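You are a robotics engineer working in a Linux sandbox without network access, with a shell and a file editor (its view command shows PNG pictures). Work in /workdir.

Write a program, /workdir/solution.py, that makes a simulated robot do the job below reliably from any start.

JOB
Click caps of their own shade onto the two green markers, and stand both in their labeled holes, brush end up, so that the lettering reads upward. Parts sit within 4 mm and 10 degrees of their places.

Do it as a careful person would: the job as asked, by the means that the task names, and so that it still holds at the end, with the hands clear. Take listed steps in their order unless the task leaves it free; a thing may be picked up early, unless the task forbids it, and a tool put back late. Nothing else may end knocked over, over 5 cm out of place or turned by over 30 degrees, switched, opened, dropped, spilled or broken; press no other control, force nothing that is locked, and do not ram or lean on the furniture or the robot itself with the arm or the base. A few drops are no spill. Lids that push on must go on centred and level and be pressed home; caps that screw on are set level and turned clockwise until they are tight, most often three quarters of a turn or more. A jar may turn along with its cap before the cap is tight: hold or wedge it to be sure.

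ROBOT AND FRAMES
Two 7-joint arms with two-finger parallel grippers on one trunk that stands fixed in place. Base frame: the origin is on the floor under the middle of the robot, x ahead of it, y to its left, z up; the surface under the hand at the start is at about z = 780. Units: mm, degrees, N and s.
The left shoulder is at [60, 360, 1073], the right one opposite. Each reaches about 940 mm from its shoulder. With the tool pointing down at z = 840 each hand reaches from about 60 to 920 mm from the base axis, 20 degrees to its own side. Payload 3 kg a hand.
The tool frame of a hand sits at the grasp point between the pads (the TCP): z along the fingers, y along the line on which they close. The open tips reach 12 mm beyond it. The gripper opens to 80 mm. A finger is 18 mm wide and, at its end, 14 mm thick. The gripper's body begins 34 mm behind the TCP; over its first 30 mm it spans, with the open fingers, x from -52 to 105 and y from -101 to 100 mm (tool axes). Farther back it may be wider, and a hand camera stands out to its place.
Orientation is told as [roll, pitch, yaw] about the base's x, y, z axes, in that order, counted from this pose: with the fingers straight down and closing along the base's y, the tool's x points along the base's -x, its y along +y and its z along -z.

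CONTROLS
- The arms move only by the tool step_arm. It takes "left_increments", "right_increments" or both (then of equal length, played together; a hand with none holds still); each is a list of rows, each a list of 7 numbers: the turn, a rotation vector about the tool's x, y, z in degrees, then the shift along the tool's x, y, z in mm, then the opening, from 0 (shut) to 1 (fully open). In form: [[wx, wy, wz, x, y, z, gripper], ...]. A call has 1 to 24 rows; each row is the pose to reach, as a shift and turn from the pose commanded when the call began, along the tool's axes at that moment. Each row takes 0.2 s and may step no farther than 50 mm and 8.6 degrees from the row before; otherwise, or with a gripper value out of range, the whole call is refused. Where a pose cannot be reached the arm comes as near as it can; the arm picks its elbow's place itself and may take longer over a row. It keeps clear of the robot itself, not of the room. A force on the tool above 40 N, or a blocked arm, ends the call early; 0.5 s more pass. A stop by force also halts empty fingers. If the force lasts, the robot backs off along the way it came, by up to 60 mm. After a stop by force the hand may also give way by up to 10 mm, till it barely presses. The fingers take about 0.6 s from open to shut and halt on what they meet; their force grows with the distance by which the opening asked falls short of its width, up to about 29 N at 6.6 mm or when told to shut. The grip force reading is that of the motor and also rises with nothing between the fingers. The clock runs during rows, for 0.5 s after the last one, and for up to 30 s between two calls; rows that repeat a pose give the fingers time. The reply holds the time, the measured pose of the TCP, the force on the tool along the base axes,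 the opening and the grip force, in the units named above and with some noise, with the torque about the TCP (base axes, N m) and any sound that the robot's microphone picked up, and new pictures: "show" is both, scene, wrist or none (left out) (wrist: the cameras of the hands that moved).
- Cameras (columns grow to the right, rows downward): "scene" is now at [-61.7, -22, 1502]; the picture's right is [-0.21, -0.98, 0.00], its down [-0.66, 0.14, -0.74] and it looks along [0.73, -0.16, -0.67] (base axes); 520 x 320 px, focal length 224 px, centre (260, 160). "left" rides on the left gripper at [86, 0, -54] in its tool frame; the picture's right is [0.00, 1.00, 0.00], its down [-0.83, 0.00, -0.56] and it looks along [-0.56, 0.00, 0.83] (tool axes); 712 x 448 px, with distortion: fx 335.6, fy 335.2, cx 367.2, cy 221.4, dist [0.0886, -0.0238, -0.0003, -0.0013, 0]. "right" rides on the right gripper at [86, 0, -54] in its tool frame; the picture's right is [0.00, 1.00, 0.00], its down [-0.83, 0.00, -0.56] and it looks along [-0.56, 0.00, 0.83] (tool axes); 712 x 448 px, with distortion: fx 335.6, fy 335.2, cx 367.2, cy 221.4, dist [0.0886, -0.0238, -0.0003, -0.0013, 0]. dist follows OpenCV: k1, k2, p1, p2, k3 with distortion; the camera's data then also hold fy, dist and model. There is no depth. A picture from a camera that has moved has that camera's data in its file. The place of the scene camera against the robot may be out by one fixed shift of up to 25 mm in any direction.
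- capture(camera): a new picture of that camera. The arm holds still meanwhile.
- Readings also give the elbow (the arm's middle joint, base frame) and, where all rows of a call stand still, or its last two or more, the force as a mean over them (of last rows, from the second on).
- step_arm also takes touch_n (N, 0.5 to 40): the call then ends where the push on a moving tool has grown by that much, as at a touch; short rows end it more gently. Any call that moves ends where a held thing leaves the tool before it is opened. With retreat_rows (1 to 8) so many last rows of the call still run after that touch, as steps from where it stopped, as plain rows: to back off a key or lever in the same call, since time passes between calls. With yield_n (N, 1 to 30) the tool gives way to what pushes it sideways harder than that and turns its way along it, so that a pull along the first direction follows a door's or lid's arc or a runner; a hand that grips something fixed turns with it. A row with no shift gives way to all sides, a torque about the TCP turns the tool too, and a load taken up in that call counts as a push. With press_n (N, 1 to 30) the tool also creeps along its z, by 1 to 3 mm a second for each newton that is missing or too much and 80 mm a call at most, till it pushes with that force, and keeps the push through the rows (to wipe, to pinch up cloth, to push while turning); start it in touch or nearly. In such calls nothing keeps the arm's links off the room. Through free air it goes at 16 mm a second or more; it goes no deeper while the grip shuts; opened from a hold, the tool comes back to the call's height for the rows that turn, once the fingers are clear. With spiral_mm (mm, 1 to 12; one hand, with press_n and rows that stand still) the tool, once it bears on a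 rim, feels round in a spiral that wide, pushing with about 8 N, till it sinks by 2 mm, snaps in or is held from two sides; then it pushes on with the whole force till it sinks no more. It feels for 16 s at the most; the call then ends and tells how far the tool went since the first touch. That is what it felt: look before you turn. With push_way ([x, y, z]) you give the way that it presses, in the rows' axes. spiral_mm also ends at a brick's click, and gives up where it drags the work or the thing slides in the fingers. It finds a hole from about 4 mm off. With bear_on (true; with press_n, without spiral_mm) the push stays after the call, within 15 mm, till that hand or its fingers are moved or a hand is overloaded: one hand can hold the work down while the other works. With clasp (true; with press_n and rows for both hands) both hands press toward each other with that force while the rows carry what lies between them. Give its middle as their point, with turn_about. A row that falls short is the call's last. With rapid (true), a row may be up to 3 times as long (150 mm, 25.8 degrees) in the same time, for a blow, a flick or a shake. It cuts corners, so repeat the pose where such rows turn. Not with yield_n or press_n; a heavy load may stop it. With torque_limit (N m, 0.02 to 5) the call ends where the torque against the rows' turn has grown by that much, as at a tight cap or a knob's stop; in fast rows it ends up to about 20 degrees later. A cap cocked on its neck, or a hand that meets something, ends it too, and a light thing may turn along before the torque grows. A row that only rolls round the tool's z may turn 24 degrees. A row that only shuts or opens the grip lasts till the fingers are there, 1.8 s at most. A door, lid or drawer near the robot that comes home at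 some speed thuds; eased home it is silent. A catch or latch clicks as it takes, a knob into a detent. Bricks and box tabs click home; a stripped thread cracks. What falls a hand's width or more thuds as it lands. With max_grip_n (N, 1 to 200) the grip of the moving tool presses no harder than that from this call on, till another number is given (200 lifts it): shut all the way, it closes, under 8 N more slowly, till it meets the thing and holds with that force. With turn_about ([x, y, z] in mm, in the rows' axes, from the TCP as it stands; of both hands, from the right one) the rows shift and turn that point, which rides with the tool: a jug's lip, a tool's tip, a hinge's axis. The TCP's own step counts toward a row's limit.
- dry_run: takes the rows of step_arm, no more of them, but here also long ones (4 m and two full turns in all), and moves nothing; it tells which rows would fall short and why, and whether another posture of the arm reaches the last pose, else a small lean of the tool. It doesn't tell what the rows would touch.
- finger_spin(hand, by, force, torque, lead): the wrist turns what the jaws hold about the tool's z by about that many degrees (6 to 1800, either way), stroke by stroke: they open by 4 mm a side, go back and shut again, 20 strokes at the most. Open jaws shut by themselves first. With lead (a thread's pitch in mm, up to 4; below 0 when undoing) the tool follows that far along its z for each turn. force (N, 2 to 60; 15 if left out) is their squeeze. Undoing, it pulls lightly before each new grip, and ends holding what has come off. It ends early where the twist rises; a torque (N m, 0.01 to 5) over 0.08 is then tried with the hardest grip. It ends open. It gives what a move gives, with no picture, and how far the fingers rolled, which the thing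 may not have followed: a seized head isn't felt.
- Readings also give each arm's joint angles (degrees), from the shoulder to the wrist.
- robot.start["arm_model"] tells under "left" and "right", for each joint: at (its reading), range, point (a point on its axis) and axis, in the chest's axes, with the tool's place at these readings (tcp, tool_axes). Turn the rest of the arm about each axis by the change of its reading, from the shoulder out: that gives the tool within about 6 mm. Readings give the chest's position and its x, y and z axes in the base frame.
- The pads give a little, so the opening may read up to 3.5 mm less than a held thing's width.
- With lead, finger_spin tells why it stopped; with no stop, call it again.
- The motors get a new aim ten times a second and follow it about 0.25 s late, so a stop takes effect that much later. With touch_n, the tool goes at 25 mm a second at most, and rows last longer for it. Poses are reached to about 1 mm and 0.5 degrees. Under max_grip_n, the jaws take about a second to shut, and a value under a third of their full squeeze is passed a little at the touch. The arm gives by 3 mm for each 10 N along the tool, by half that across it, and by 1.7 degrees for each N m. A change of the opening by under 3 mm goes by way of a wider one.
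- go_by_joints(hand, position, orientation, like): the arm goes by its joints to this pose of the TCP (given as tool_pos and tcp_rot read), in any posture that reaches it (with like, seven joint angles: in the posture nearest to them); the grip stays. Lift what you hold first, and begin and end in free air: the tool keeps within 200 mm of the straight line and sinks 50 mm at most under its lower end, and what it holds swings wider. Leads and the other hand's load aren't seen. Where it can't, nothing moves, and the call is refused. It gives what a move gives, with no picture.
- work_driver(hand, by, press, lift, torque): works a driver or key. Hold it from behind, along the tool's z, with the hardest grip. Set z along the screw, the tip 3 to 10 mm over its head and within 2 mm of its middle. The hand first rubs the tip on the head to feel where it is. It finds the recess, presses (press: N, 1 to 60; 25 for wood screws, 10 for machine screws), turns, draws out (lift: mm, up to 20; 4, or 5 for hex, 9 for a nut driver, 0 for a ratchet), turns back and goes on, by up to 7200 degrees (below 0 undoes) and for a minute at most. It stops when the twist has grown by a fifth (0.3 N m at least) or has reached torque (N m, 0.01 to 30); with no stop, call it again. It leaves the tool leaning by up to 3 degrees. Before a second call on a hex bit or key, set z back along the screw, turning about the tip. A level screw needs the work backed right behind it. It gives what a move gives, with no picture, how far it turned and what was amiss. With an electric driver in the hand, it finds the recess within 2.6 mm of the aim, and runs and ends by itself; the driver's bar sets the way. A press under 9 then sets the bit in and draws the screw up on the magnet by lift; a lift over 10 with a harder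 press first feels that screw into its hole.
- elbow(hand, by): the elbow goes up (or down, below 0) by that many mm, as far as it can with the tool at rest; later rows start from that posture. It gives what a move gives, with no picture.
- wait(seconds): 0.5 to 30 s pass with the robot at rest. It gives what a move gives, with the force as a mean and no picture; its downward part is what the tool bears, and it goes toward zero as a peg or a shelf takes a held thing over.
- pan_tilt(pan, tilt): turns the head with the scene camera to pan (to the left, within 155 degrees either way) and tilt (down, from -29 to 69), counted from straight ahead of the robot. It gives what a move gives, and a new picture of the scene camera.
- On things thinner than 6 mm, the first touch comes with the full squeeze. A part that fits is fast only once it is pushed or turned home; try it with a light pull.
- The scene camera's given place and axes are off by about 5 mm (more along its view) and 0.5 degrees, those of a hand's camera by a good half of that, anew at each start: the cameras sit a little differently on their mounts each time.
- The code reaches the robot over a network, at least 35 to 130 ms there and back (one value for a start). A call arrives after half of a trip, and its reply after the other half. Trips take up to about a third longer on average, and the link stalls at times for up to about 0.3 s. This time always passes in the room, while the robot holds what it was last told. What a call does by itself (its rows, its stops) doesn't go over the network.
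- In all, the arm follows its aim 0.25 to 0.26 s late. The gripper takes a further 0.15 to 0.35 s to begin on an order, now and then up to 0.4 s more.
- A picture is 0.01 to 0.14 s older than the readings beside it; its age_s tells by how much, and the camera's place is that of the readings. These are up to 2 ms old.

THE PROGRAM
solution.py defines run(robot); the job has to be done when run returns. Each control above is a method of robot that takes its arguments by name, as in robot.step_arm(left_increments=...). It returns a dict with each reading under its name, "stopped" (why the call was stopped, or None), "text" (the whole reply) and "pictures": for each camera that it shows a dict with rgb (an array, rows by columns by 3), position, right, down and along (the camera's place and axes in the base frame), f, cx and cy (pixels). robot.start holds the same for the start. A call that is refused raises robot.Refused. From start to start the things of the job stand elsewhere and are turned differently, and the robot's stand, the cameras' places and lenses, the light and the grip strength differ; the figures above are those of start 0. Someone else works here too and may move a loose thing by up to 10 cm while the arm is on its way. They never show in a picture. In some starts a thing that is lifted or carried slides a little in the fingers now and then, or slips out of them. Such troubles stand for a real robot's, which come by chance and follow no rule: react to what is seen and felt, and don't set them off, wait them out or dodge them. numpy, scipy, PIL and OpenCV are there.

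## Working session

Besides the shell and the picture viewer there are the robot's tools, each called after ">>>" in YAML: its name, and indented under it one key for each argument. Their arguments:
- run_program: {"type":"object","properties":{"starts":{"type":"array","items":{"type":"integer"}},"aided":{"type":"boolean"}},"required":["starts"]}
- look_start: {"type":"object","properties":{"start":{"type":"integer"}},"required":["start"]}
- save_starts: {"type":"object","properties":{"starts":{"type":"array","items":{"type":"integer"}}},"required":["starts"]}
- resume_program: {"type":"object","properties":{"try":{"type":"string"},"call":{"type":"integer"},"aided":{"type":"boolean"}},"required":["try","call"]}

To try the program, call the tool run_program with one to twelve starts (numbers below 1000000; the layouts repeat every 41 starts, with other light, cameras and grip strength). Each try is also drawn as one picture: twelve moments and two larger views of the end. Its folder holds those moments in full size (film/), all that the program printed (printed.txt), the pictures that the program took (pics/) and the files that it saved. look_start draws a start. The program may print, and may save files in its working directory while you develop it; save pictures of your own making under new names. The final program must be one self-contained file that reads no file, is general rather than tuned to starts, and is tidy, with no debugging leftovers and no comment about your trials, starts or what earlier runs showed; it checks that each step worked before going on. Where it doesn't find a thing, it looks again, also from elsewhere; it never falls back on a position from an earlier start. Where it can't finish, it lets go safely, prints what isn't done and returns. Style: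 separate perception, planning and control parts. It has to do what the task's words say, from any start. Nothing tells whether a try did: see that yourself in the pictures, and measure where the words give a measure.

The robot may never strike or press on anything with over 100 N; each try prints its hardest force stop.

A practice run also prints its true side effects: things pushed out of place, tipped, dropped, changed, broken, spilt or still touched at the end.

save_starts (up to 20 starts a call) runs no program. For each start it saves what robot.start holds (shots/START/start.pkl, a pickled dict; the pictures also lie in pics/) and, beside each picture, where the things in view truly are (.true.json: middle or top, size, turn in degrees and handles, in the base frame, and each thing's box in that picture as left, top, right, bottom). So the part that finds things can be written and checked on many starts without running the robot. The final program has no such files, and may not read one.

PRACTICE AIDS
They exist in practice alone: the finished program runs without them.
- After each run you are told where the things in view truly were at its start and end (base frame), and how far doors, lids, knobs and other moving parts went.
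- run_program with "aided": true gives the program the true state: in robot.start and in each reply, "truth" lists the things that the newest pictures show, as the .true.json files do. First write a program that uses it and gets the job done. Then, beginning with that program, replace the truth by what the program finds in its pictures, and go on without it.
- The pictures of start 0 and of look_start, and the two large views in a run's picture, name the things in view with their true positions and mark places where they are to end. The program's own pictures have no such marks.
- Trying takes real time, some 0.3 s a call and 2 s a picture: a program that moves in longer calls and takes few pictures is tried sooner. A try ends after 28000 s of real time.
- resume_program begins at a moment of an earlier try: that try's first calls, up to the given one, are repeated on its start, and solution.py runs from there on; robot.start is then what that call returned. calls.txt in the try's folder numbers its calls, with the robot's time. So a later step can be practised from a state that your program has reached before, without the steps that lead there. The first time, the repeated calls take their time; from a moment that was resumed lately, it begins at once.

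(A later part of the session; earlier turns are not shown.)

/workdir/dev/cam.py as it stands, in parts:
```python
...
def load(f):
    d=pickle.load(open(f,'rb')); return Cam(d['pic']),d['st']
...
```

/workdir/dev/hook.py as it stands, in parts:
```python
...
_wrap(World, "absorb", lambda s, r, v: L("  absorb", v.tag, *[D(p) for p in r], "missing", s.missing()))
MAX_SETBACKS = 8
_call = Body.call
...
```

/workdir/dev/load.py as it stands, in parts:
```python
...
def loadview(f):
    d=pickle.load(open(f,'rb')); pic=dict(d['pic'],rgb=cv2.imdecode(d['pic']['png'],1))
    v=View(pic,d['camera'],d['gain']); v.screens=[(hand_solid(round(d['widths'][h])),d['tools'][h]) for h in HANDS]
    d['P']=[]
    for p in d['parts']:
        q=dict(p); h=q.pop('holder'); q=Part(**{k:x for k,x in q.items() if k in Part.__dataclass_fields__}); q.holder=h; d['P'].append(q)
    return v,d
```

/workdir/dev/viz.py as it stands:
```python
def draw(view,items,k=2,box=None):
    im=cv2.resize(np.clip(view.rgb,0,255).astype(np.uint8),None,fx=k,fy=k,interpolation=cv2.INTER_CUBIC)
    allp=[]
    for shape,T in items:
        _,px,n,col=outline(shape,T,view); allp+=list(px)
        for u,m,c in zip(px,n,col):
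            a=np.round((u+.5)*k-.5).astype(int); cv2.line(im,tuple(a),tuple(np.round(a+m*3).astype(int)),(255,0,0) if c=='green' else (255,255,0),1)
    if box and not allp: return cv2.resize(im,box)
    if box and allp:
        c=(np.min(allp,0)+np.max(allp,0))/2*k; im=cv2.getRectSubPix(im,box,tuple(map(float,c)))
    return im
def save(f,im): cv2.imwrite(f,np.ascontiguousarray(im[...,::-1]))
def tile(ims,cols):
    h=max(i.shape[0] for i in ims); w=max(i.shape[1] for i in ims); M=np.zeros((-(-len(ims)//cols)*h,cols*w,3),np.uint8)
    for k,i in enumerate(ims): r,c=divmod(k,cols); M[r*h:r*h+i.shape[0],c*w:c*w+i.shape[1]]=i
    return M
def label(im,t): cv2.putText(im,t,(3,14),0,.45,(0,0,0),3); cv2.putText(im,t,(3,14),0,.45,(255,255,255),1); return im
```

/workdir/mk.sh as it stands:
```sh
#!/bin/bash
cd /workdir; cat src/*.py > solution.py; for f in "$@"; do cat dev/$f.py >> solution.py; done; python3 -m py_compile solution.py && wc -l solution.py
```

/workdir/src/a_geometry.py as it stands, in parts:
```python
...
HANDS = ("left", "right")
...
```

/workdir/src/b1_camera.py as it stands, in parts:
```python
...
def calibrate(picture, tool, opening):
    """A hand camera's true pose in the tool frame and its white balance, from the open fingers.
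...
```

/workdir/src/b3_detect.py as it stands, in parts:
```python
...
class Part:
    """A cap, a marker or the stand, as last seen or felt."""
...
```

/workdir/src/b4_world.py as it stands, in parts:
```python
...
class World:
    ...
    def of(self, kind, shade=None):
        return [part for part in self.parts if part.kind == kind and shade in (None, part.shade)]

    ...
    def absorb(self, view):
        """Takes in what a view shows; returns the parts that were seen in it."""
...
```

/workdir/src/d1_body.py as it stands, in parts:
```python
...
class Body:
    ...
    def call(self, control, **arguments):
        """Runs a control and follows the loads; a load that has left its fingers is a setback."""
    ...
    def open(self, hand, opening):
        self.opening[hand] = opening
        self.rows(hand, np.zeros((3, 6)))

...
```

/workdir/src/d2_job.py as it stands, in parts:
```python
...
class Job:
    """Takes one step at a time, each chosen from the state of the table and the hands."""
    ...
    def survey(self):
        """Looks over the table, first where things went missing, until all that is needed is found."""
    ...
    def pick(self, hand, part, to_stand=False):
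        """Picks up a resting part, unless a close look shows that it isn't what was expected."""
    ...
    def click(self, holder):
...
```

```bash
cd /workdir && sed -i 's/^MAX_SETBACKS = 8/MAX_SETBACKS = 5/' dev/hook.py && ./mk.sh hook
```

```text
1758 solution.py
```

>>> run_program:
  starts: [1,16]
  aided: true

```text
start 1: the program ran to its end; ended at 705 s after 311 calls; force stops 0; side effects: none; picture: runs/015_start1/film.png
truly, at the start (base frame, mm): light green marker middle [586.0, -204.0, 790.0], turned 166.0 degrees; dark green marker middle [663.0, 141.0, 786.0], turned -123.0 degrees; light green brush tip cap middle [640.0, 70.0, 787.0], turned 54.0 degrees; light green fine tip cap middle [749.0, 174.0, 787.0], turned 57.0 degrees; dark green brush tip cap middle [536.0, 152.0, 797.0], turned -87.0 degrees; wooden marker stand middle [560.0, 262.0, 803.0], turned -90.0 degrees; spray button middle [580.0, 525.0, 892.0], slid to -0.0 (shut 0.0, open 6.0); stamp scrubber middle [575.0, 390.0, 786.0], turned -88.0 degrees; grid paper pad middle [592.0, -114.0, 782.0], turned -83.0 degrees; square punch lever middle [804.0, -350.0, 833.0], turned to -0.0 degrees (shut 0.0, open 20.0); turtle card strip middle [582.0, -82.0, 784.0]; white card panel middle [598.0, -345.0, 780.0]; dark green fine tip cap middle [598.0, 182.0, 787.0], turned 57.0 degrees; stamp cleaner spray middle [580.0, 525.0, 830.0], turned -90.0 degrees; turtle stamp case lid middle [839.0, -129.0, 794.0], turned to -0.0 degrees (shut 0.0, open 178.0); square punch middle [805.0, -350.0, 803.0], turned -90.0 degrees
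truly, at the end (base frame, mm): light green marker middle [405.0, 72.0, 787.0], turned 90.0 degrees; dark green marker middle [436.0, 142.0, 787.0], turned -90.0 degrees; light green brush tip cap middle [526.0, 72.0, 787.0], turned 90.0 degrees; light green fine tip cap middle [359.0, 71.0, 787.0], turned -90.0 degrees; dark green brush tip cap middle [483.0, 141.0, 787.0], turned -90.0 degrees; stamp cleaner spray middle [580.0, 525.0, 830.0], turned -90.0 degrees; stamp scrubber middle [575.0, 390.0, 786.0], turned -88.0 degrees; green card strip middle [590.0, -460.0, 780.0]; white card panel middle [598.0, -345.0, 780.0]; wooden marker stand middle [560.0, 262.0, 803.0], turned -90.0 degrees; star stamp middle [695.0, 455.0, 789.0], turned -70.0 degrees; flower stamp middle [700.0, 375.0, 789.0], turned -100.0 degrees; dotted embossing plate middle [575.0, -625.0, 783.0], turned -88.0 degrees; thanks stamp middle [695.0, 285.0, 789.0], turned -82.0 degrees; gift box lid middle [575.0, 690.0, 816.0], turned -84.0 degrees; gift box middle [575.0, 690.0, 800.0], turned -84.0 degrees
truly, parts that move: spray button slides from 0 (shut) to 6 (open) mm: -0 at the start, -0 to -0 on the way, -0 at the end; square punch lever turns from 0 (shut) to 20 (open) degrees: -0 at the start, -0 to -0 on the way, -0 at the end; turtle stamp case lid turns from 0 (shut) to 178 (open) degrees: -0 at the start, -0 to -0 on the way, -0 at the end; square punch ram slides from 0 (shut) to 8 (open) mm: -0 at the start, -0 to -0 on the way, -0 at the end; embossing machine crank turns from 0 (shut) to 360 (open) degrees: -0 at the start, -0 to -0 on the way, -0 at the end
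Setback: from near, the marker looks different
Setback: the cap is no longer where it was
Setback: can't find a light green cap
Setback: can't find a light green cap
Setback: the cap is no longer where it was
Not done: the dark green marker does not stand capped in its hole.
Not done: the light green marker does not stand capped in its hole.

start 16: the program ran to its end; ended at 355 s after 157 calls; force stops 0; side effects: none; picture: runs/015_start16/film.png
truly, at the start (base frame, mm): light green marker middle [574.0, -242.0, 790.0], turned 142.0 degrees; dark green marker middle [707.0, 54.0, 786.0], turned -113.0 degrees; light green brush tip cap middle [738.0, -15.0, 787.0], turned 30.0 degrees; light green fine tip cap middle [766.0, 107.0, 787.0], turned 69.0 degrees; dark green brush tip cap middle [580.0, 44.0, 797.0], turned -78.0 degrees; spray button middle [630.0, 425.0, 892.0], slid to -0.0 (shut 0.0, open 6.0); wooden marker stand middle [610.0, 162.0, 803.0], turned -90.0 degrees; grid paper pad middle [617.0, -163.0, 782.0], turned -108.0 degrees; turtle card strip middle [622.0, -129.0, 784.0]; stamp scrubber middle [625.0, 290.0, 786.0], turned -88.0 degrees; stamp cleaner spray middle [630.0, 425.0, 830.0], turned -90.0 degrees; dark green fine tip cap middle [636.0, 84.0, 787.0], turned 67.0 degrees; thanks stamp middle [745.0, 185.0, 789.0], turned -82.0 degrees; flower stamp middle [750.0, 275.0, 789.0], turned -100.0 degrees; star stamp middle [745.0, 355.0, 789.0], turned -70.0 degrees; white card panel middle [648.0, -445.0, 780.0]
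truly, at the end (base frame, mm): light green marker middle [574.0, -242.0, 790.0], turned 142.0 degrees; dark green marker middle [486.0, 41.0, 786.0], turned -90.0 degrees; light green brush tip cap middle [738.0, -15.0, 787.0], turned 30.0 degrees; light green fine tip cap middle [766.0, 107.0, 787.0], turned 69.0 degrees; dark green brush tip cap middle [575.0, -71.0, 803.0], turned -71.0 degrees; spray button middle [630.0, 425.0, 892.0], slid to -0.0 (shut 0.0, open 6.0); stamp cleaner spray middle [630.0, 425.0, 830.0], turned -90.0 degrees; white card panel middle [648.0, -445.0, 780.0]; gift box lid middle [625.0, 590.0, 816.0], turned -84.0 degrees; stamp scrubber middle [625.0, 290.0, 786.0], turned -88.0 degrees; green card strip middle [640.0, -560.0, 780.0]; gift box middle [625.0, 590.0, 800.0], turned -84.0 degrees; star stamp middle [745.0, 355.0, 789.0], turned -70.0 degrees; wooden marker stand middle [610.0, 162.0, 803.0], turned -90.0 degrees; flower stamp middle [750.0, 275.0, 789.0], turned -100.0 degrees; grid paper pad middle [617.0, -163.0, 782.0], turned -108.0 degrees
truly, parts that move: spray button slides from 0 (shut) to 6 (open) mm: -0 at the start, -0 to -0 on the way, -0 at the end; square punch lever turns from 0 (shut) to 20 (open) degrees: -0 at the start, -0 to -0 on the way, -0 at the end; turtle stamp case lid turns from 0 (shut) to 178 (open) degrees: -0 at the start, -0 to -0 on the way, -0 at the end
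Setback: the cap did not click on
Setback: something slipped out of the right hand
Setback: the cap is no longer where it was
Setback: can't make out the cap
Setback: the cap is no longer where it was
Not done: the dark green marker does not stand capped in its hole.
Not done: the light green marker does not stand capped in its hole.
```

```bash
cd /workdir && cat > lg.sh <<'EOF'
#!/bin/bash
# lg.sh run from to [pattern to drop]
awk -v a=$2 -v b=$3 '{match($0,/#[0-9]+/); n=substr($0,RSTART+1,RLENGTH-1)+0; if(n>=a&&n<=b) print}' runs/$1/log.txt | grep -v "${4:-absorb}" | sed -e 's/stopped in row \([0-9]*\) ([a-z]* hand): the force on the tool changed by as much as was asked; the commanded pose now lies on the row.s line, as far along as the tool got/TOUCH/' -e 's/  */ /g' -e 's/ up-\?0.00//g' -e 's/ None \[\]//' -e 's/fit_held <[^>]*grip\([^>]*\)> -> <\([a-z]* [a-z]*\)[^>]* \(s[-0-9.]*\) l[^>]*grip/fit_held \2 \1 -> \3 /' | cut -c1-260
EOF
chmod +x lg.sh; ./lg.sh 015_start16 30 157 | grep -v "measured\|step_arm.*TOUCH \[\]$" | head -50; echo; ./lg.sh 015_start1 30 200 "absorb\|slide\|measured" | head -50
```

```text
[96s #30] inspected <dark marker [692.9 60.1 787.5] h-23 c[-1] s0.91 l1.67>
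[109s #36] step_arm left [708.6, 52.3, 800.7] F [0.0, -0.1, 1.5] w 32.3
[109s #36] slide left err [-0.6 -0.5 0.5] [0. 0.1 0.2] other [ 519.8 -419.8 999.7] [ 0. -0.9 -0.3]
[111s #37] step_arm left [708.0, 52.4, 795.2] F [-0.7, -0.7, -0.1] w 32.3
[111s #37] slide left err [-1.2 -0.4 1. ] [0. 0.1 0.2] other [ 519.9 -419.8 999.7] [-0.3 1.1 0. ]
[114s #39] picked <dark marker [692.5 58.5 862.4] h-23 c[-1] s0.93 l1.67 grip[17. 0. 7.7] a-179.9 b0.0> 12.6
[114s #39] pick right <dark cap [579.1 44. 797.5] h16 up-1.00 c[] s0.89 l0.00>
[123s #44] inspected <dark cap [580.2 44. 797.5] h6 up-1.00 c[] s1.00 l0.76>
[136s #50] step_arm right [580.9, 44.3, 813.0] F [0.3, -0.4, -0.6] w 31.6
[136s #50] slide right err [ 0.9 -0.2 0. ] [-0.2 -0. -0.3] other [519.6 420.1 999.8] [ 0.3 -0.1 0. ]
[138s #51] step_arm right [580.4, 44.8, 807.7] F [0.2, 0.3, 0.8] w 31.6
[138s #51] slide right err [0.4 0.3 0.7] [-0.2 -0. -0.3] other [519.7 420. 999.8] [ 0.6 -0.3 -0.6]
[141s #53] picked <dark cap [579.4 43.9 872.9] h51 up-1.00 c[] s0.96 l0.76 grip[ 0.2 0. 10.2] a90.2 b0.0> 13.1
[141s #53] click left
[171s #70] fit_held dark marker [17. 0. 7.7] a-179.9 b0.0 -> s0.78 [16.5 0.6 7.6] a-179.9 b-0.2>
[171s #70] fit_held dark cap [ 0.2 0. 10.2] a90.2 b0.0 -> s0.95 [ 0.9 0.1 10.2] a90.6 b0.0>
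[177s #72] slide right err [ 3. 2. 12.6] [ 0.1 -0.2 0. ] other [ 500. 8.5 1012.9] [-0.8 -0.7 -1.1]
[180s #74] !! SETBACK in click the cap did not click on
[180s #74] click left
[197s #85] !! SETBACK in measure_loads something slipped out of the right hand
[205s #90] pick right <dark cap [578.3 -57.1 786.8] h99 c[] s0.64 l0.00>
[214s #93] !! SETBACK in inspect the cap is no longer where it was
[229s #99] pick right <dark cap [573.6 -88.2 786.8] h76 c[] s0.72 l0.00>
[295s #129] !! SETBACK in inspect can't make out the cap
[305s #133] pick right <dark cap [583.4 -71. 797.5] h23 up-1.00 c[] s0.61 l0.00>
[333s #145] !! SETBACK in inspect the cap is no longer where it was
[333s #145] finish
[333s #145] lay_down left
[348s #152] slide left err [-0.1 0.1 7.3] [0.2 0.3 0.2] other [ 519.9 -419.9 1000. ] [0. 0.4 0.8]
[355s #157] END real 417 cpu 123 undone ['dark', 'light']

[74s #30] step_arm right [536.5, 151.6, 813.9] F [0.0, -0.8, 0.0] w 32.0
[76s #31] step_arm right [535.8, 152.1, 806.6] F [-0.1, 0.3, 0.5] w 32.0
[79s #33] picked <dark cap [537.4 152. 873.6] h-6 up-1.00 c[] s1.00 l0.60 grip[0. 0. 9.1] a89.8 b0.0> 13.3
[79s #33] click left
[110s #50] fit_held dark marker [17.8 0. 6.1] a-179.9 b0.0 -> s0.74 [18.1 -0.3 6.7] a-179.5 b0.0>
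[110s #50] fit_held dark cap [0. 0. 9.1] a89.8 b0.0 -> s0.89 [-0.2 0.2 9.2] a91.3 b-0.0>
[117s #52] step_arm right [461.0, 0.2, 1083.0] F [0.4, -0.3, -0.3] w 13.3
[121s #53] step_arm right [456.8, -0.1, 1079.2] F [3.3, -1.9, 2.3] w 13.3 None ['heard: snap']
[127s #56] lay_down left
[138s #61] step_arm left [438.8, 142.2, 798.8] F [-0.9, 1.8, 0.8] w 12.6
[140s #62] step_arm left [438.6, 141.5, 793.8] F [0.4, 0.6, 1.2] w 12.6 TOUCH []
[144s #65] pick right <light marker [ 589.4 -189.4 787.5] h76 c[] s0.86 l0.00>
[152s #70] inspected <light marker [ 590.2 -189.1 787.5] h-104 c[] s0.83 l0.64>
[165s #76] step_arm right [589.4, -189.0, 800.7] F [-0.4, 0.0, -0.9] w 32.2
[167s #77] step_arm right [589.9, -188.7, 795.8] F [-0.5, -0.7, 0.3] w 32.2 TOUCH []
[171s #80] picked <light marker [ 588.7 -189. 860.9] h-103 c[] s0.71 l0.64 grip[0.1 0. 9.5] a-0.1 b0.0> 12.3
[171s #80] pick left <light cap [641.2 69.8 786.8] h144 c[] s0.79 l0.00>
[179s #85] inspected <light cap [640.9 70.2 786.8] h-36 c[] s1.00 l0.83>
[197s #93] step_arm left [640.1, 70.0, 799.2] F [1.0, -0.5, -0.8] w 32.3
[200s #94] step_arm left [640.4, 71.1, 794.1] F [-0.6, -0.1, 0.3] w 32.3
[203s #96] picked <light cap [641.7 70.9 861.5] h-36 c[] s0.97 l0.83 grip[0.3 0. 7.3] a-0.1 b0.0> 13.1
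[203s #96] click right
[233s #113] fit_held light cap [0.3 0. 7.3] a-0.1 b0.0 -> s1.00 [-0.1 0. 6.6] a-0.2 b-0.1>
[233s #113] fit_held light marker [0.1 0. 9.5] a-0.1 b0.0 -> s0.64 [0.9 0. 6.9] a0.8 b0.2>
[240s #115] step_arm left [450.2, 2.9, 994.4] F [0.1, 0.1, -0.1] w 13.1
[244s #116] step_arm left [450.5, 3.6, 1000.6] F [1.5, 0.7, -6.6] w 13.1 None ['heard: snap']
[250s #119] pick left <light cap [750.6 173.9 786.8] h147 c[] s0.99 l0.00>
[259s #123] inspected <light cap [749.8 174.2 786.8] h-33 c[] s1.00 l0.76>
[277s #131] step_arm left [748.1, 174.6, 799.5] F [0.5, -0.3, 0.2] w 32.0
[279s #132] step_arm left [749.2, 174.3, 793.5] F [0.0, 0.2, 0.6] w 32.0
[282s #134] picked <light cap [750.8 174.5 862.1] h-33 c[] s1.00 l0.76 grip[-0.1 0. 6.7] a-0.2 b0.0> 13.2
[282s #134] click right
[311s #152] fit_held light cap [-0.1 0. 6.7] a-0.2 b0.0 -> s0.99 [-0. 0. 6.8] a0.2 b0.4>
[311s #152] fit_held light marker [0.9 0. 6.9] a0.8 b0.2 -> s0.72 [ 3.8 -0.7 6.6] a0.2 b0.4>
[318s #154] step_arm left [446.1, 5.5, 1123.7] F [0.0, -0.2, 0.3] w 13.1
[322s #155] step_arm left [450.6, 5.8, 1119.0] F [1.5, -0.9, 0.6] w 13.1
[325s #156] step_arm left [453.6, 4.5, 1116.3] F [-0.6, 1.0, 1.3] w 13.1 TOUCH ['heard: snap']
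[333s #160] lay_down right
[344s #165] step_arm right [389.7, 2.8, 799.1] F [0.1, -0.1, -0.3] w 12.3
[347s #166] step_arm right [388.9, 2.3, 793.5] F [-1.0, -0.6, 1.0] w 12.3 TOUCH []
[351s #169] inspect_stand left
[357s #173] pick left <light marker [385.2 2. 786.8] h180 c[-1, 1] s0.71 l0.64>
[364s #176] inspected <light marker [388.7 3.3 787.5] h-179 c[1] s0.95 l1.82>
[364s #176] !! SETBACK in pick from near, the marker looks different
[364s #176] pick left <light marker [388.7 3.3 787.5] h-179 c[1] s0.95 l1.82>
[372s #180] inspected <light marker [388.6 3.2 787.5] h-179 c[1] s0.96 l3.18>
[384s #186] step_arm left [405.9, 3.5, 799.7] F [-0.1, 0.2, 0.1] w 32.2
[386s #187] step_arm left [406.3, 3.7, 794.2] F [-0.1, 0.0, 0.2] w 32.2
[389s #189] picked <light marker [388.8 3.4 862.2] h-180 c[1] s0.90 l3.18 grip[18.2 0. 6.7] a0.1 b0.0> 12.1
[389s #189] pick right <light cap [494.2 4. 786.8] h-180 c[] s0.97 l0.00>
```

```bash
cd /workdir && cat > t_truth.py <<'EOF'
import pickle,glob,sys,os
run,a,b=sys.argv[1],int(sys.argv[2]),int(sys.argv[3]); key=sys.argv[4]
for f in sorted(glob.glob(f'runs/{run}/v*.pkl')):
    n=int(os.path.basename(f)[1:4])
    if a<=n<=b:
        t=pickle.load(open(f,'rb'))['truth']; t=t['things'] if isinstance(t,dict) else t
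        print(os.path.basename(f)[1:-4],[(x['name'].replace('green ','').replace('tip ',''),[int(c) for c in x['centre']],x.get('tilt')) for x in t if key in x['name']])
EOF
python3 t_truth.py 015_start1 140 260 "light green"; ./lg.sh 015_start1 190 260 "absorb\|slide\|measured"
```

```text
142_left_measure_loads [('light marker', [483, 0, 1083], 45), ('light brush cap', [569, 0, 998], 135), ('light fine cap', [508, -32, 1135], 45)]
145_left_measure_loads [('light marker', [483, 0, 1083], 45), ('light brush cap', [569, 0, 998], 135), ('light fine cap', [420, 47, 1082], 45)]
148_right_measure_loads [('light marker', [483, 0, 1083], 45), ('light fine cap', [421, 59, 1084], 45)]
151_right_measure_loads [('light marker', [483, 0, 1083], 45), ('light fine cap', [512, -18, 1137], 45)]
162_right_lay_down [('light marker', [394, 48, 995], 75), ('light fine cap', [354, 67, 1007], 75)]
173_left_inspect_stand [('light marker', [373, 3, 787], 90), ('light brush cap', [494, 4, 787], 90), ('light fine cap', [327, 2, 787], 90)]
176_left_inspect [('light marker', [373, 3, 787], 90), ('light brush cap', [494, 4, 787], 90), ('light fine cap', [327, 2, 787], 90)]
180_left_inspect [('light marker', [373, 3, 787], 90), ('light brush cap', [494, 4, 787], 90), ('light fine cap', [327, 2, 787], 90)]
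184_left_pick [('light marker', [373, 3, 787], 90), ('light brush cap', [494, 4, 787], 90), ('light fine cap', [327, 2, 787], 90)]
194_right_inspect [('light marker', [437, 420, 993], 90), ('light brush cap', [558, 420, 993], 90), ('light fine cap', [391, 419, 993], 90)]
197_right_survey [('light marker', [437, 419, 993], 90), ('light brush cap', [558, 420, 993], 90), ('light fine cap', [391, 419, 993], 90)]
200_left_survey [('light marker', [583, 85, 960], 90), ('light fine cap', [560, 45, 960], 90)]
203_right_survey [('light marker', [437, 420, 993], 90), ('light fine cap', [391, 419, 993], 90)]
205_right_survey [('light marker', [437, 420, 993], 90), ('light fine cap', [391, 419, 993], 90)]
207_right_survey [('light marker', [437, 419, 993], 90), ('light fine cap', [391, 418, 993], 90)]
209_right_survey [('light marker', [437, 420, 993], 90), ('light fine cap', [391, 419, 993], 90)]
211_right_survey [('light marker', [437, 420, 993], 90), ('light fine cap', [391, 420, 993], 90)]
214_left_survey [('light marker', [602, 315, 960], 90), ('light fine cap', [580, 275, 960], 90)]
217_right_survey [('light marker', [437, 420, 993], 90), ('light fine cap', [391, 420, 993], 90)]
219_right_survey [('light marker', [437, 420, 993], 90), ('light fine cap', [391, 419, 993], 90)]
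221_right_survey [('light marker', [437, 420, 992], 90), ('light fine cap', [391, 419, 992], 90)]
224_left_survey [('light marker', [782, 235, 960], 90), ('light fine cap', [760, 195, 960], 90)]
226_left_survey [('light marker', [319, 229, 959], 87), ('light fine cap', [282, 203, 962], 87)]
229_right_survey [('light marker', [437, 419, 993], 90), ('light fine cap', [391, 419, 992], 90)]
232_right_survey [('light marker', [437, 420, 993], 90), ('light fine cap', [391, 419, 992], 90)]
235_left_survey [('light marker', [604, 180, 973], 77), ('light fine cap', [581, 218, 983], 77)]
238_right_survey [('light marker', [437, 419, 993], 90), ('light fine cap', [391, 419, 993], 90)]
240_right_survey [('light marker', [437, 419, 993], 90), ('light fine cap', [391, 419, 993], 90)]
242_right_survey [('light marker', [438, 420, 993], 90), ('light fine cap', [392, 419, 993], 90)]
244_right_survey [('light marker', [438, 419, 993], 90), ('light fine cap', [392, 419, 993], 90)]
246_right_survey [('light marker', [438, 419, 993], 90), ('light fine cap', [392, 418, 993], 90)]
249_left_survey [('light marker', [626, 408, 973], 77), ('light fine cap', [603, 446, 983], 77)]
252_right_survey [('light marker', [438, 420, 993], 90), ('light fine cap', [391, 419, 993], 90)]
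254_right_survey [('light marker', [438, 420, 993], 90), ('light fine cap', [391, 419, 993], 90)]
256_right_survey [('light marker', [438, 420, 993], 90), ('light fine cap', [392, 419, 993], 90)]
259_left_survey [('light marker', [795, 326, 972], 75), ('light fine cap', [792, 370, 984], 75)]
[397s #194] !! SETBACK in inspect the cap is no longer where it was
[493s #229] !! SETBACK in survey can't find a light green cap
```

View /workdir/runs/015_start1/film.png

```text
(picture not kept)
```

```bash
cd /workdir && cat > raw.py <<'EOF'
exec(open('dev/load.py').read())
# raw.py out cols k run:tag ...
ims=[]
for a in sys.argv[4:]:
    run,tag=a.split(':'); f=glob.glob(f'runs/{run}/v{tag}*.pkl')[0]; v,d=loadview(f); k=float(sys.argv[3])
    ims.append(label(cv2.resize(np.clip(v.rgb,0,255).astype(np.uint8),None,fx=k,fy=k,interpolation=cv2.INTER_AREA if k<1 else cv2.INTER_CUBIC),f[5:-4]))
save(sys.argv[1],tile(ims,int(sys.argv[2])))
EOF
ls runs/015_start1 | sed -n 12,32p | tr '\n' ' '; python3 raw.py v/c.png 2 1 015_start1:{176,142,148,103}; python3 t_truth.py 015_start1 95 125 "light green"
```

```text
v010_left_inspect.pkl v014_left_pick.pkl v024_right_inspect.pkl v028_right_pick.pkl v040_right_measure_loads.pkl v043_right_measure_loads.pkl v046_left_measure_loads.pkl v049_left_measure_loads.pkl v058_left_lay_down.pkl v070_right_inspect.pkl v074_right_pick.pkl v085_left_inspect.pkl v091_left_pick.pkl v103_left_measure_loads.pkl v106_left_measure_loads.pkl v109_right_measure_loads.pkl v112_right_measure_loads.pkl v123_left_inspect.pkl v129_left_pick.pkl v142_left_measure_loads.pkl v145_left_measure_loads.pkl 103_left_measure_loads [('light marker', [450, -3, 1076], 0), ('light brush cap', [386, 0, 1025], 180)]
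106_left_measure_loads [('light marker', [450, -3, 1076], 0), ('light brush cap', [513, 0, 1026], 180)]
109_right_measure_loads [('light marker', [450, -3, 1076], 0), ('light brush cap', [384, 30, 1119], 180), ('light fine cap', [749, 174, 787], 90)]
112_right_measure_loads [('light marker', [450, -3, 1076], 0), ('light brush cap', [510, 29, 1121], 180), ('light fine cap', [749, 174, 787], 90)]
123_left_inspect [('light marker', [455, -420, 994], 90), ('light brush cap', [575, -420, 994], 90), ('light fine cap', [749, 174, 787], 90)]
```

View /workdir/v/c.png

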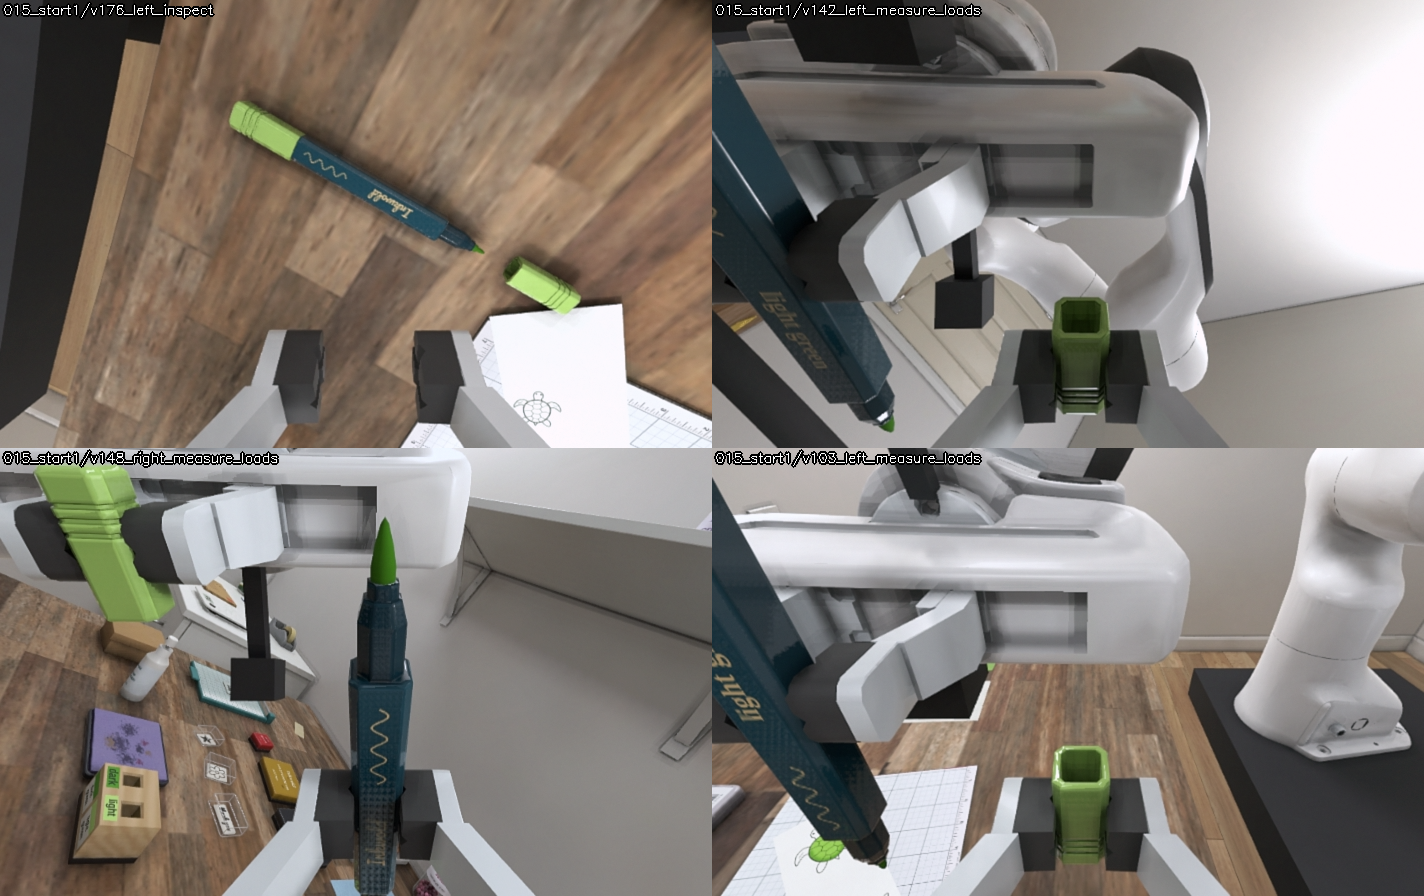

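```bash
cd /workdir && sed -n 113,120p runs/015_start1/calls.txt | tr '\n' ';' && cat > solution.py <<'EOF'
import numpy as np
def run(robot):
    def tell(tag, r=None):
        if r: print(tag, r['left_tool_pos'], r['left_contact_force'], r['right_contact_force'], r['left_grip_width'], [l for l in r['text'].split('\n') if 'heard' in l])
        T = {}
        for c in ('left', 'right', 'scene'):
            t = robot.capture(camera=c)['truth']; t = t['things'] if isinstance(t, dict) else t
            T.update({x['name']: (x['centre'], x.get('tilt'), x.get('yaw')) for x in t if x['name'] in ('light green marker', 'light green brush tip cap')})
        print('    ', T)
    tell('start', robot.start)
    tell('wait', robot.wait(seconds=1))
    tell('open', robot.step_arm(left_increments=[[0, 0, 0, 0, 0, 0, 26 / 80]] * 3))
    tell('back', robot.step_arm(left_increments=[[0, 0, 0, 0, 0, -23 * k, 26 / 80] for k in (1, 2, 3, 3)]))
    tell('wait', robot.wait(seconds=3))
EOF
```

```text
113 233.4 s step_arm;114 236.1 s step_arm;115 240.0 s step_arm;116 243.6 s step_arm;117 245.2 s step_arm;118 246.6 s step_arm;119 249.8 s go_by_joints;120 254.7 s go_by_joints;
```

>>> resume_program:
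  try: "015_start1"
  call: 116
  aided: true

```text
start 1: the program ran to its end; ended at 256 s after 19 calls; force stops 0; side effects: marker light is still touched; picture: runs/016_start1/film.png
truly, at the start (base frame, mm): light green marker middle [586.0, -204.0, 790.0], turned 166.0 degrees; dark green marker middle [663.0, 141.0, 786.0], turned -123.0 degrees; light green brush tip cap middle [640.0, 70.0, 787.0], turned 54.0 degrees; light green fine tip cap middle [749.0, 174.0, 787.0], turned 57.0 degrees; dark green brush tip cap middle [536.0, 152.0, 797.0], turned -87.0 degrees; wooden marker stand middle [560.0, 262.0, 803.0], turned -90.0 degrees; spray button middle [580.0, 525.0, 892.0], slid to -0.0 (shut 0.0, open 6.0); stamp scrubber middle [575.0, 390.0, 786.0], turned -88.0 degrees; grid paper pad middle [592.0, -114.0, 782.0], turned -83.0 degrees; square punch lever middle [804.0, -350.0, 833.0], turned to -0.0 degrees (shut 0.0, open 20.0); turtle card strip middle [582.0, -82.0, 784.0]; white card panel middle [598.0, -345.0, 780.0]; dark green fine tip cap middle [598.0, 182.0, 787.0], turned 57.0 degrees; stamp cleaner spray middle [580.0, 525.0, 830.0], turned -90.0 degrees; turtle stamp case lid middle [839.0, -129.0, 794.0], turned to -0.0 degrees (shut 0.0, open 178.0); square punch middle [805.0, -350.0, 803.0], turned -90.0 degrees
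truly, at the end (base frame, mm): light green marker middle [451.0, -3.0, 1076.0], turned 0.0 degrees; dark green marker middle [437.0, 143.0, 787.0], turned -90.0 degrees; light green brush tip cap middle [450.0, -3.0, 955.0], turned 0.0 degrees; light green fine tip cap middle [749.0, 174.0, 787.0], turned 57.0 degrees; dark green fine tip cap middle [360.0, 143.0, 787.0], turned 90.0 degrees; wooden marker stand middle [560.0, 262.0, 803.0], turned -90.0 degrees; turtle card strip middle [582.0, -82.0, 784.0]; grid paper pad middle [592.0, -114.0, 782.0], turned -83.0 degrees; thanks stamp middle [695.0, 285.0, 789.0], turned -82.0 degrees; stamp scrubber middle [575.0, 390.0, 786.0], turned -88.0 degrees; turtle stamp middle [794.0, 21.0, 789.0], turned -40.0 degrees; flower stamp middle [700.0, 375.0, 789.0], turned -100.0 degrees
truly, parts that move: spray button slides from 0 (shut) to 6 (open) mm: -0 at the start, -0 to -0 on the way, -0 at the end; square punch lever turns from 0 (shut) to 20 (open) degrees: -0 at the start, -0 to -0 on the way, -0 at the end; turtle stamp case lid turns from 0 (shut) to 178 (open) degrees: -0 at the start, -0 to -0 on the way, -0 at the end; embossing machine crank turns from 0 (shut) to 360 (open) degrees: -0 at the start, -0 to -0 on the way, -0 at the end
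start [450.1, 4.1, 1000.6] [0.3, 0.4, -7.4] [0.2, -0.5, 7.6] 12.9 ['heard: snap']
     {'light green marker': ([451.0, -3.0, 1078.0], 0, 0.0), 'light green brush tip cap': ([450.0, -3.0, 1001.0], 180, 0.0)}
wait [450.1, 4.1, 1000.7] [0.6, -0.1, -7.7] [-0.7, -0.9, 6.8] 12.9 []
     {'light green marker': ([451.0, -3.0, 1078.0], 0, 0.0), 'light green brush tip cap': ([450.0, -3.0, 1001.0], 180, 0.0)}
open [450.2, 4.0, 1002.4] [-0.3, 0.1, 0.1] [-0.4, 1.0, -0.4] 25.8 []
     {'light green marker': ([451.0, -3.0, 1076.0], 0, 0.0), 'light green brush tip cap': ([450.0, -3.0, 973.0], 180, 0.0)}
back [450.0, 70.8, 1001.0] [-0.2, -0.9, 0.7] [0.2, -0.7, 0.2] 25.8 []
     {'light green marker': ([450.0, -3.0, 1076.0], 0, 0.0), 'light green brush tip cap': ([450.0, -3.0, 955.0], 180, 0.0)}
wait [450.1, 70.8, 1001.1] [0.5, 0.2, 0.2] [-0.7, 0.2, 0.2] 25.8 []
     {'light green marker': ([451.0, -3.0, 1076.0], 0, 0.0), 'light green brush tip cap': ([450.0, -3.0, 955.0], 180, 0.0)}
```

```bash
cd /workdir && cat > solution.py <<'EOF'
import numpy as np
def run(robot):
    def tell(tag, r, look=False):
        print(tag, r['left_tool_pos'][2], r['left_contact_force'][2], r['right_tool_pos'][2], r['right_contact_force'][2], [l for l in r['text'].split('\n') if 'heard' in l], end=' ')
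        if look:
            t = robot.capture(camera='left')['truth']; t = t['things'] if isinstance(t, dict) else t
            print({x['name'][12:]: x['centre'][2] for x in t if x['name'] in ('light green marker', 'light green brush tip cap')}, end='')
        print()
    def go(d, look=False): tell(f'{d:+}', robot.step_arm(left_increments=[[0, 0, 0, d, 0, 0, 0]] * 4), look)
    for d in (-1.5, -1.5, -1.5, -1.5, -3, -6): go(d)
    go(-0.1, True)
    for d in (6, 3, 2, 1.5, 1.5, 1.5, 1.5, 1.5): go(d)
    go(0.1, True)
    for d in (-2, -2, -1.5, -1.5, -1.5): go(d)
    go(-0.1, True)
EOF
```

```text
(no output)
```

>>> resume_program:
  try: "015_start1"
  call: 116
  aided: true

```text
start 1: the program ran to its end; ended at 276 s after 25 calls; force stops 0; side effects: marker light is still touched; marker light/cap is still touched; picture: runs/017_start1/film.png
truly, at the start (base frame, mm): light green marker middle [586.0, -204.0, 790.0], turned 166.0 degrees; dark green marker middle [663.0, 141.0, 786.0], turned -123.0 degrees; light green brush tip cap middle [640.0, 70.0, 787.0], turned 54.0 degrees; light green fine tip cap middle [749.0, 174.0, 787.0], turned 57.0 degrees; dark green brush tip cap middle [536.0, 152.0, 797.0], turned -87.0 degrees; wooden marker stand middle [560.0, 262.0, 803.0], turned -90.0 degrees; spray button middle [580.0, 525.0, 892.0], slid to -0.0 (shut 0.0, open 6.0); stamp scrubber middle [575.0, 390.0, 786.0], turned -88.0 degrees; grid paper pad middle [592.0, -114.0, 782.0], turned -83.0 degrees; square punch lever middle [804.0, -350.0, 833.0], turned to -0.0 degrees (shut 0.0, open 20.0); turtle card strip middle [582.0, -82.0, 784.0]; white card panel middle [598.0, -345.0, 780.0]; dark green fine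 tip cap middle [598.0, 182.0, 787.0], turned 57.0 degrees; stamp cleaner spray middle [580.0, 525.0, 830.0], turned -90.0 degrees; turtle stamp case lid middle [839.0, -129.0, 794.0], turned to -0.0 degrees (shut 0.0, open 178.0); square punch middle [805.0, -350.0, 803.0], turned -90.0 degrees
truly, at the end (base frame, mm): light green marker middle [451.0, -2.0, 1083.0], turned 0.0 degrees; dark green marker middle [437.0, 143.0, 787.0], turned -90.0 degrees; light green brush tip cap middle [450.0, -2.0, 993.0], turned 0.0 degrees; light green fine tip cap middle [749.0, 174.0, 787.0], turned 57.0 degrees; turtle card strip middle [582.0, -82.0, 784.0]; dark green fine tip cap middle [360.0, 143.0, 787.0], turned 90.0 degrees; grid paper pad middle [592.0, -114.0, 782.0], turned -83.0 degrees; wooden marker stand middle [560.0, 262.0, 803.0], turned -90.0 degrees; turtle stamp middle [794.0, 21.0, 789.0], turned -40.0 degrees; thanks stamp middle [695.0, 285.0, 789.0], turned -82.0 degrees; white card panel middle [598.0, -345.0, 780.0]
truly, parts that move: spray button slides from 0 (shut) to 6 (open) mm: -0 at the start, -0 to -0 on the way, -0 at the end; square punch lever turns from 0 (shut) to 20 (open) degrees: -0 at the start, -0 to -0 on the way, -0 at the end; turtle stamp case lid turns from 0 (shut) to 178 (open) degrees: -0 at the start, -0 to -0 on the way, -0 at the end
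-1.5 999.8 -4.4 1061.7 4.9 [] 
-1.5 998.0 -4.9 1061.6 5.9 [] 
-1.5 996.3 -5.2 1061.6 5.6 [] 
-1.5 994.4 -5.2 1061.5 4.2 [] 
-3 991.8 -5.9 1061.4 4.7 [] 
-6 986.6 -4.3 1060.9 2.5 [] 
-0.1 986.5 -5.0 1061.8 5.6 [] {'marker': 1078.0, 'brush tip cap': 987.0}
+6 990.1 -16.2 1065.4 16.3 [] 
+3 991.6 -19.5 1066.8 19.1 [] 
+2 992.7 -21.9 1067.6 22.2 [] 
+1.5 993.5 -24.2 1068.6 23.9 [] 
+1.5 994.2 -26.8 1069.5 25.8 [] 
+1.5 995.1 -29.5 1070.2 28.8 [] 
+1.5 996.4 -32.7 1071.3 31.5 [] 
+1.5 996.9 -33.5 1071.8 33.2 [] 
+0.1 996.9 -34.1 1071.8 33.4 [] {'marker': 1088.0, 'brush tip cap': 997.0}
-2 996.1 -31.3 1071.0 30.9 [] 
-2 994.6 -28.4 1069.7 26.9 [] 
-1.5 993.9 -25.7 1069.0 24.4 [] 
-1.5 993.0 -22.7 1068.1 22.8 [] 
-1.5 992.4 -21.3 1067.4 21.3 [] 
-0.1 992.4 -21.2 1067.4 21.1 [] {'marker': 1083.0, 'brush tip cap': 993.0}
```

```bash
cd /workdir && python3 - <<'EOF'
import json,glob
seen=set()
for f in sorted(glob.glob('shots/[13]/pics/*.true.json')):
    for t in json.load(open(f))['things']:
        if ('cap' in t['name'] or 'marker' in t['name']) and t['name'] not in seen: seen.add(t['name']); print({k:v for k,v in t.items() if k!='box'})
EOF
cat > dev/e8.py <<'EOF'


import os, re
def run(robot):
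    job = _job[0] = Job(robot); b = job.body; w = job.world
    n = int(re.search(r"start(\d+)", os.getcwd()).group(1)) // 41 if "start" in os.getcwd() else -1
    print("variation", n, os.getcwd())
    T = {}
    def note():
        t = b.state["truth"]; T.update({x["name"]: x for x in (t["things"] if isinstance(t, dict) else t)})
    note()
    for view in [b.calibrate(h) for h in HANDS]: w.absorb(view)
    job.survey()
    m = w.of("marker", "light")[0]
    job.pick("right", m)
    order = ["fine", "brush"] if n % 2 == 0 else ["brush", "fine"]
    for name, end in zip(order, (-1, 1)):
        cap = min(w.of("cap", "light"), key=lambda c: np.linalg.norm(c.position - T[f"light green {name} tip cap"]["centre"]))
        job.pick("left", cap)
        Part.open_ends = property(lambda s, e=end: [e])
        job.click("right")
        b.call("wait", seconds=2); b.call("capture", camera="scene"); t = b.state["truth"]; t = {x["name"]: np.array(x["centre"]) for x in (t["things"] if isinstance(t, dict) else t)}
        print(name, end, {k[12:]: round(float(np.linalg.norm(v - m.position)), 1) for k, v in t.items() if k.startswith("light green")})
EOF
./mk.sh hook e8
```

```text
{'name': 'light green marker', 'centre': [586.0, -204.0, 790.0], 'size': [13.0, 13.0, 118.0], 'yaw': 166.0, 'tilt': 90, 'foot_top_z': [783.0, 797.0]}
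{'name': 'dark green marker', 'centre': [663.0, 141.0, 786.0], 'size': [13.0, 13.0, 118.0], 'yaw': -123.0, 'tilt': 90, 'foot_top_z': [780.0, 793.0]}
{'name': 'light green brush tip cap', 'centre': [640.0, 70.0, 787.0], 'size': [14.0, 13.0, 35.0], 'yaw': 54.0, 'tilt': 90, 'foot_top_z': [780.0, 793.0]}
{'name': 'light green fine tip cap', 'centre': [749.0, 174.0, 787.0], 'size': [14.0, 13.0, 35.0], 'yaw': 57.0, 'tilt': 90, 'foot_top_z': [780.0, 793.0]}
{'name': 'dark green brush tip cap', 'centre': [536.0, 152.0, 797.0], 'size': [14.0, 13.0, 35.0], 'yaw': -87.0, 'tilt': 0, 'foot_top_z': [780.0, 815.0]}
{'name': 'wooden marker stand', 'centre': [560.0, 262.0, 803.0], 'size': [80.0, 52.0, 46.0], 'yaw': -90.0, 'tilt': 0, 'foot_top_z': [780.0, 826.0]}
{'name': 'dark green fine tip cap', 'centre': [598.0, 182.0, 787.0], 'size': [14.0, 13.0, 35.0], 'yaw': 57.0, 'tilt': 90, 'foot_top_z': [780.0, 794.0]}
1781 solution.py
```

>>> run_program:
  starts: [1]
  aided: true

```text
start 1: the program ran to its end; ended at 211 s after 102 calls; force stops 0; side effects: marker light is still touched; picture: runs/018_start1/film.png
truly, at the start (base frame, mm): light green marker middle [586.0, -204.0, 790.0], turned 166.0 degrees; dark green marker middle [663.0, 141.0, 786.0], turned -123.0 degrees; light green brush tip cap middle [640.0, 70.0, 787.0], turned 54.0 degrees; light green fine tip cap middle [749.0, 174.0, 787.0], turned 57.0 degrees; dark green brush tip cap middle [536.0, 152.0, 797.0], turned -87.0 degrees; wooden marker stand middle [560.0, 262.0, 803.0], turned -90.0 degrees; spray button middle [580.0, 525.0, 892.0], slid to -0.0 (shut 0.0, open 6.0); stamp scrubber middle [575.0, 390.0, 786.0], turned -88.0 degrees; grid paper pad middle [592.0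, -114.0, 782.0], turned -83.0 degrees; square punch lever middle [804.0, -350.0, 833.0], turned to -0.0 degrees (shut 0.0, open 20.0); turtle card strip middle [582.0, -82.0, 784.0]; white card panel middle [598.0, -345.0, 780.0]; dark green fine tip cap middle [598.0, 182.0, 787.0], turned 57.0 degrees; stamp cleaner spray middle [580.0, 525.0, 830.0], turned -90.0 degrees; turtle stamp case lid middle [839.0, -129.0, 794.0], turned to -0.0 degrees (shut 0.0, open 178.0); square punch middle [805.0, -350.0, 803.0], turned -90.0 degrees
truly, at the end (base frame, mm): light green marker middle [487.0, 0.0, 1084.0], turned -39.0 degrees; dark green marker middle [663.0, 141.0, 786.0], turned -123.0 degrees; light green brush tip cap middle [453.0, -1.0, 1117.0], turned 141.0 degrees; light green fine tip cap middle [541.0, 1.0, 1031.0], turned -39.0 degrees; spray button middle [580.0, 525.0, 892.0], slid to -0.0 (shut 0.0, open 6.0); stamp cleaner spray middle [580.0, 525.0, 830.0], turned -90.0 degrees; stamp scrubber middle [575.0, 390.0, 786.0], turned -88.0 degrees; wooden marker stand middle [560.0, 262.0, 803.0], turned -90.0 degrees; turtle card strip middle [582.0, -82.0, 784.0]; star stamp middle [695.0, 455.0, 789.0], turned -70.0 degrees; flower stamp middle [700.0, 375.0, 789.0], turned -100.0 degrees; grid paper pad middle [592.0, -114.0, 782.0], turned -83.0 degrees; thanks stamp middle [695.0, 285.0, 789.0], turned -82.0 degrees; gift box lid middle [575.0, 690.0, 816.0], turned -84.0 degrees; dark green fine tip cap middle [598.0, 182.0, 787.0], turned 57.0 degrees; gift box middle [575.0, 690.0, 800.0], turned -84.0 degrees
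truly, parts that move: spray button slides from 0 (shut) to 6 (open) mm: -0 at the start, -0 to -0 on the way, -0 at the end; square punch lever turns from 0 (shut) to 20 (open) degrees: -0 at the start, -0 to -0 on the way, -0 at the end; turtle stamp case lid turns from 0 (shut) to 178 (open) degrees: -0 at the start, -0 to -0 on the way, -0 at the end; square punch ram slides from 0 (shut) to 8 (open) mm: -0 at the start, -0 to -0 on the way, -0 at the end
variation 0 /workdir/runs/018_start1
fine -1 {'marker': 10.5, 'fine tip cap': 66.5}
brush 1 {'marker': 14.1, 'brush tip cap': 61.5, 'fine tip cap': 61.6}
```

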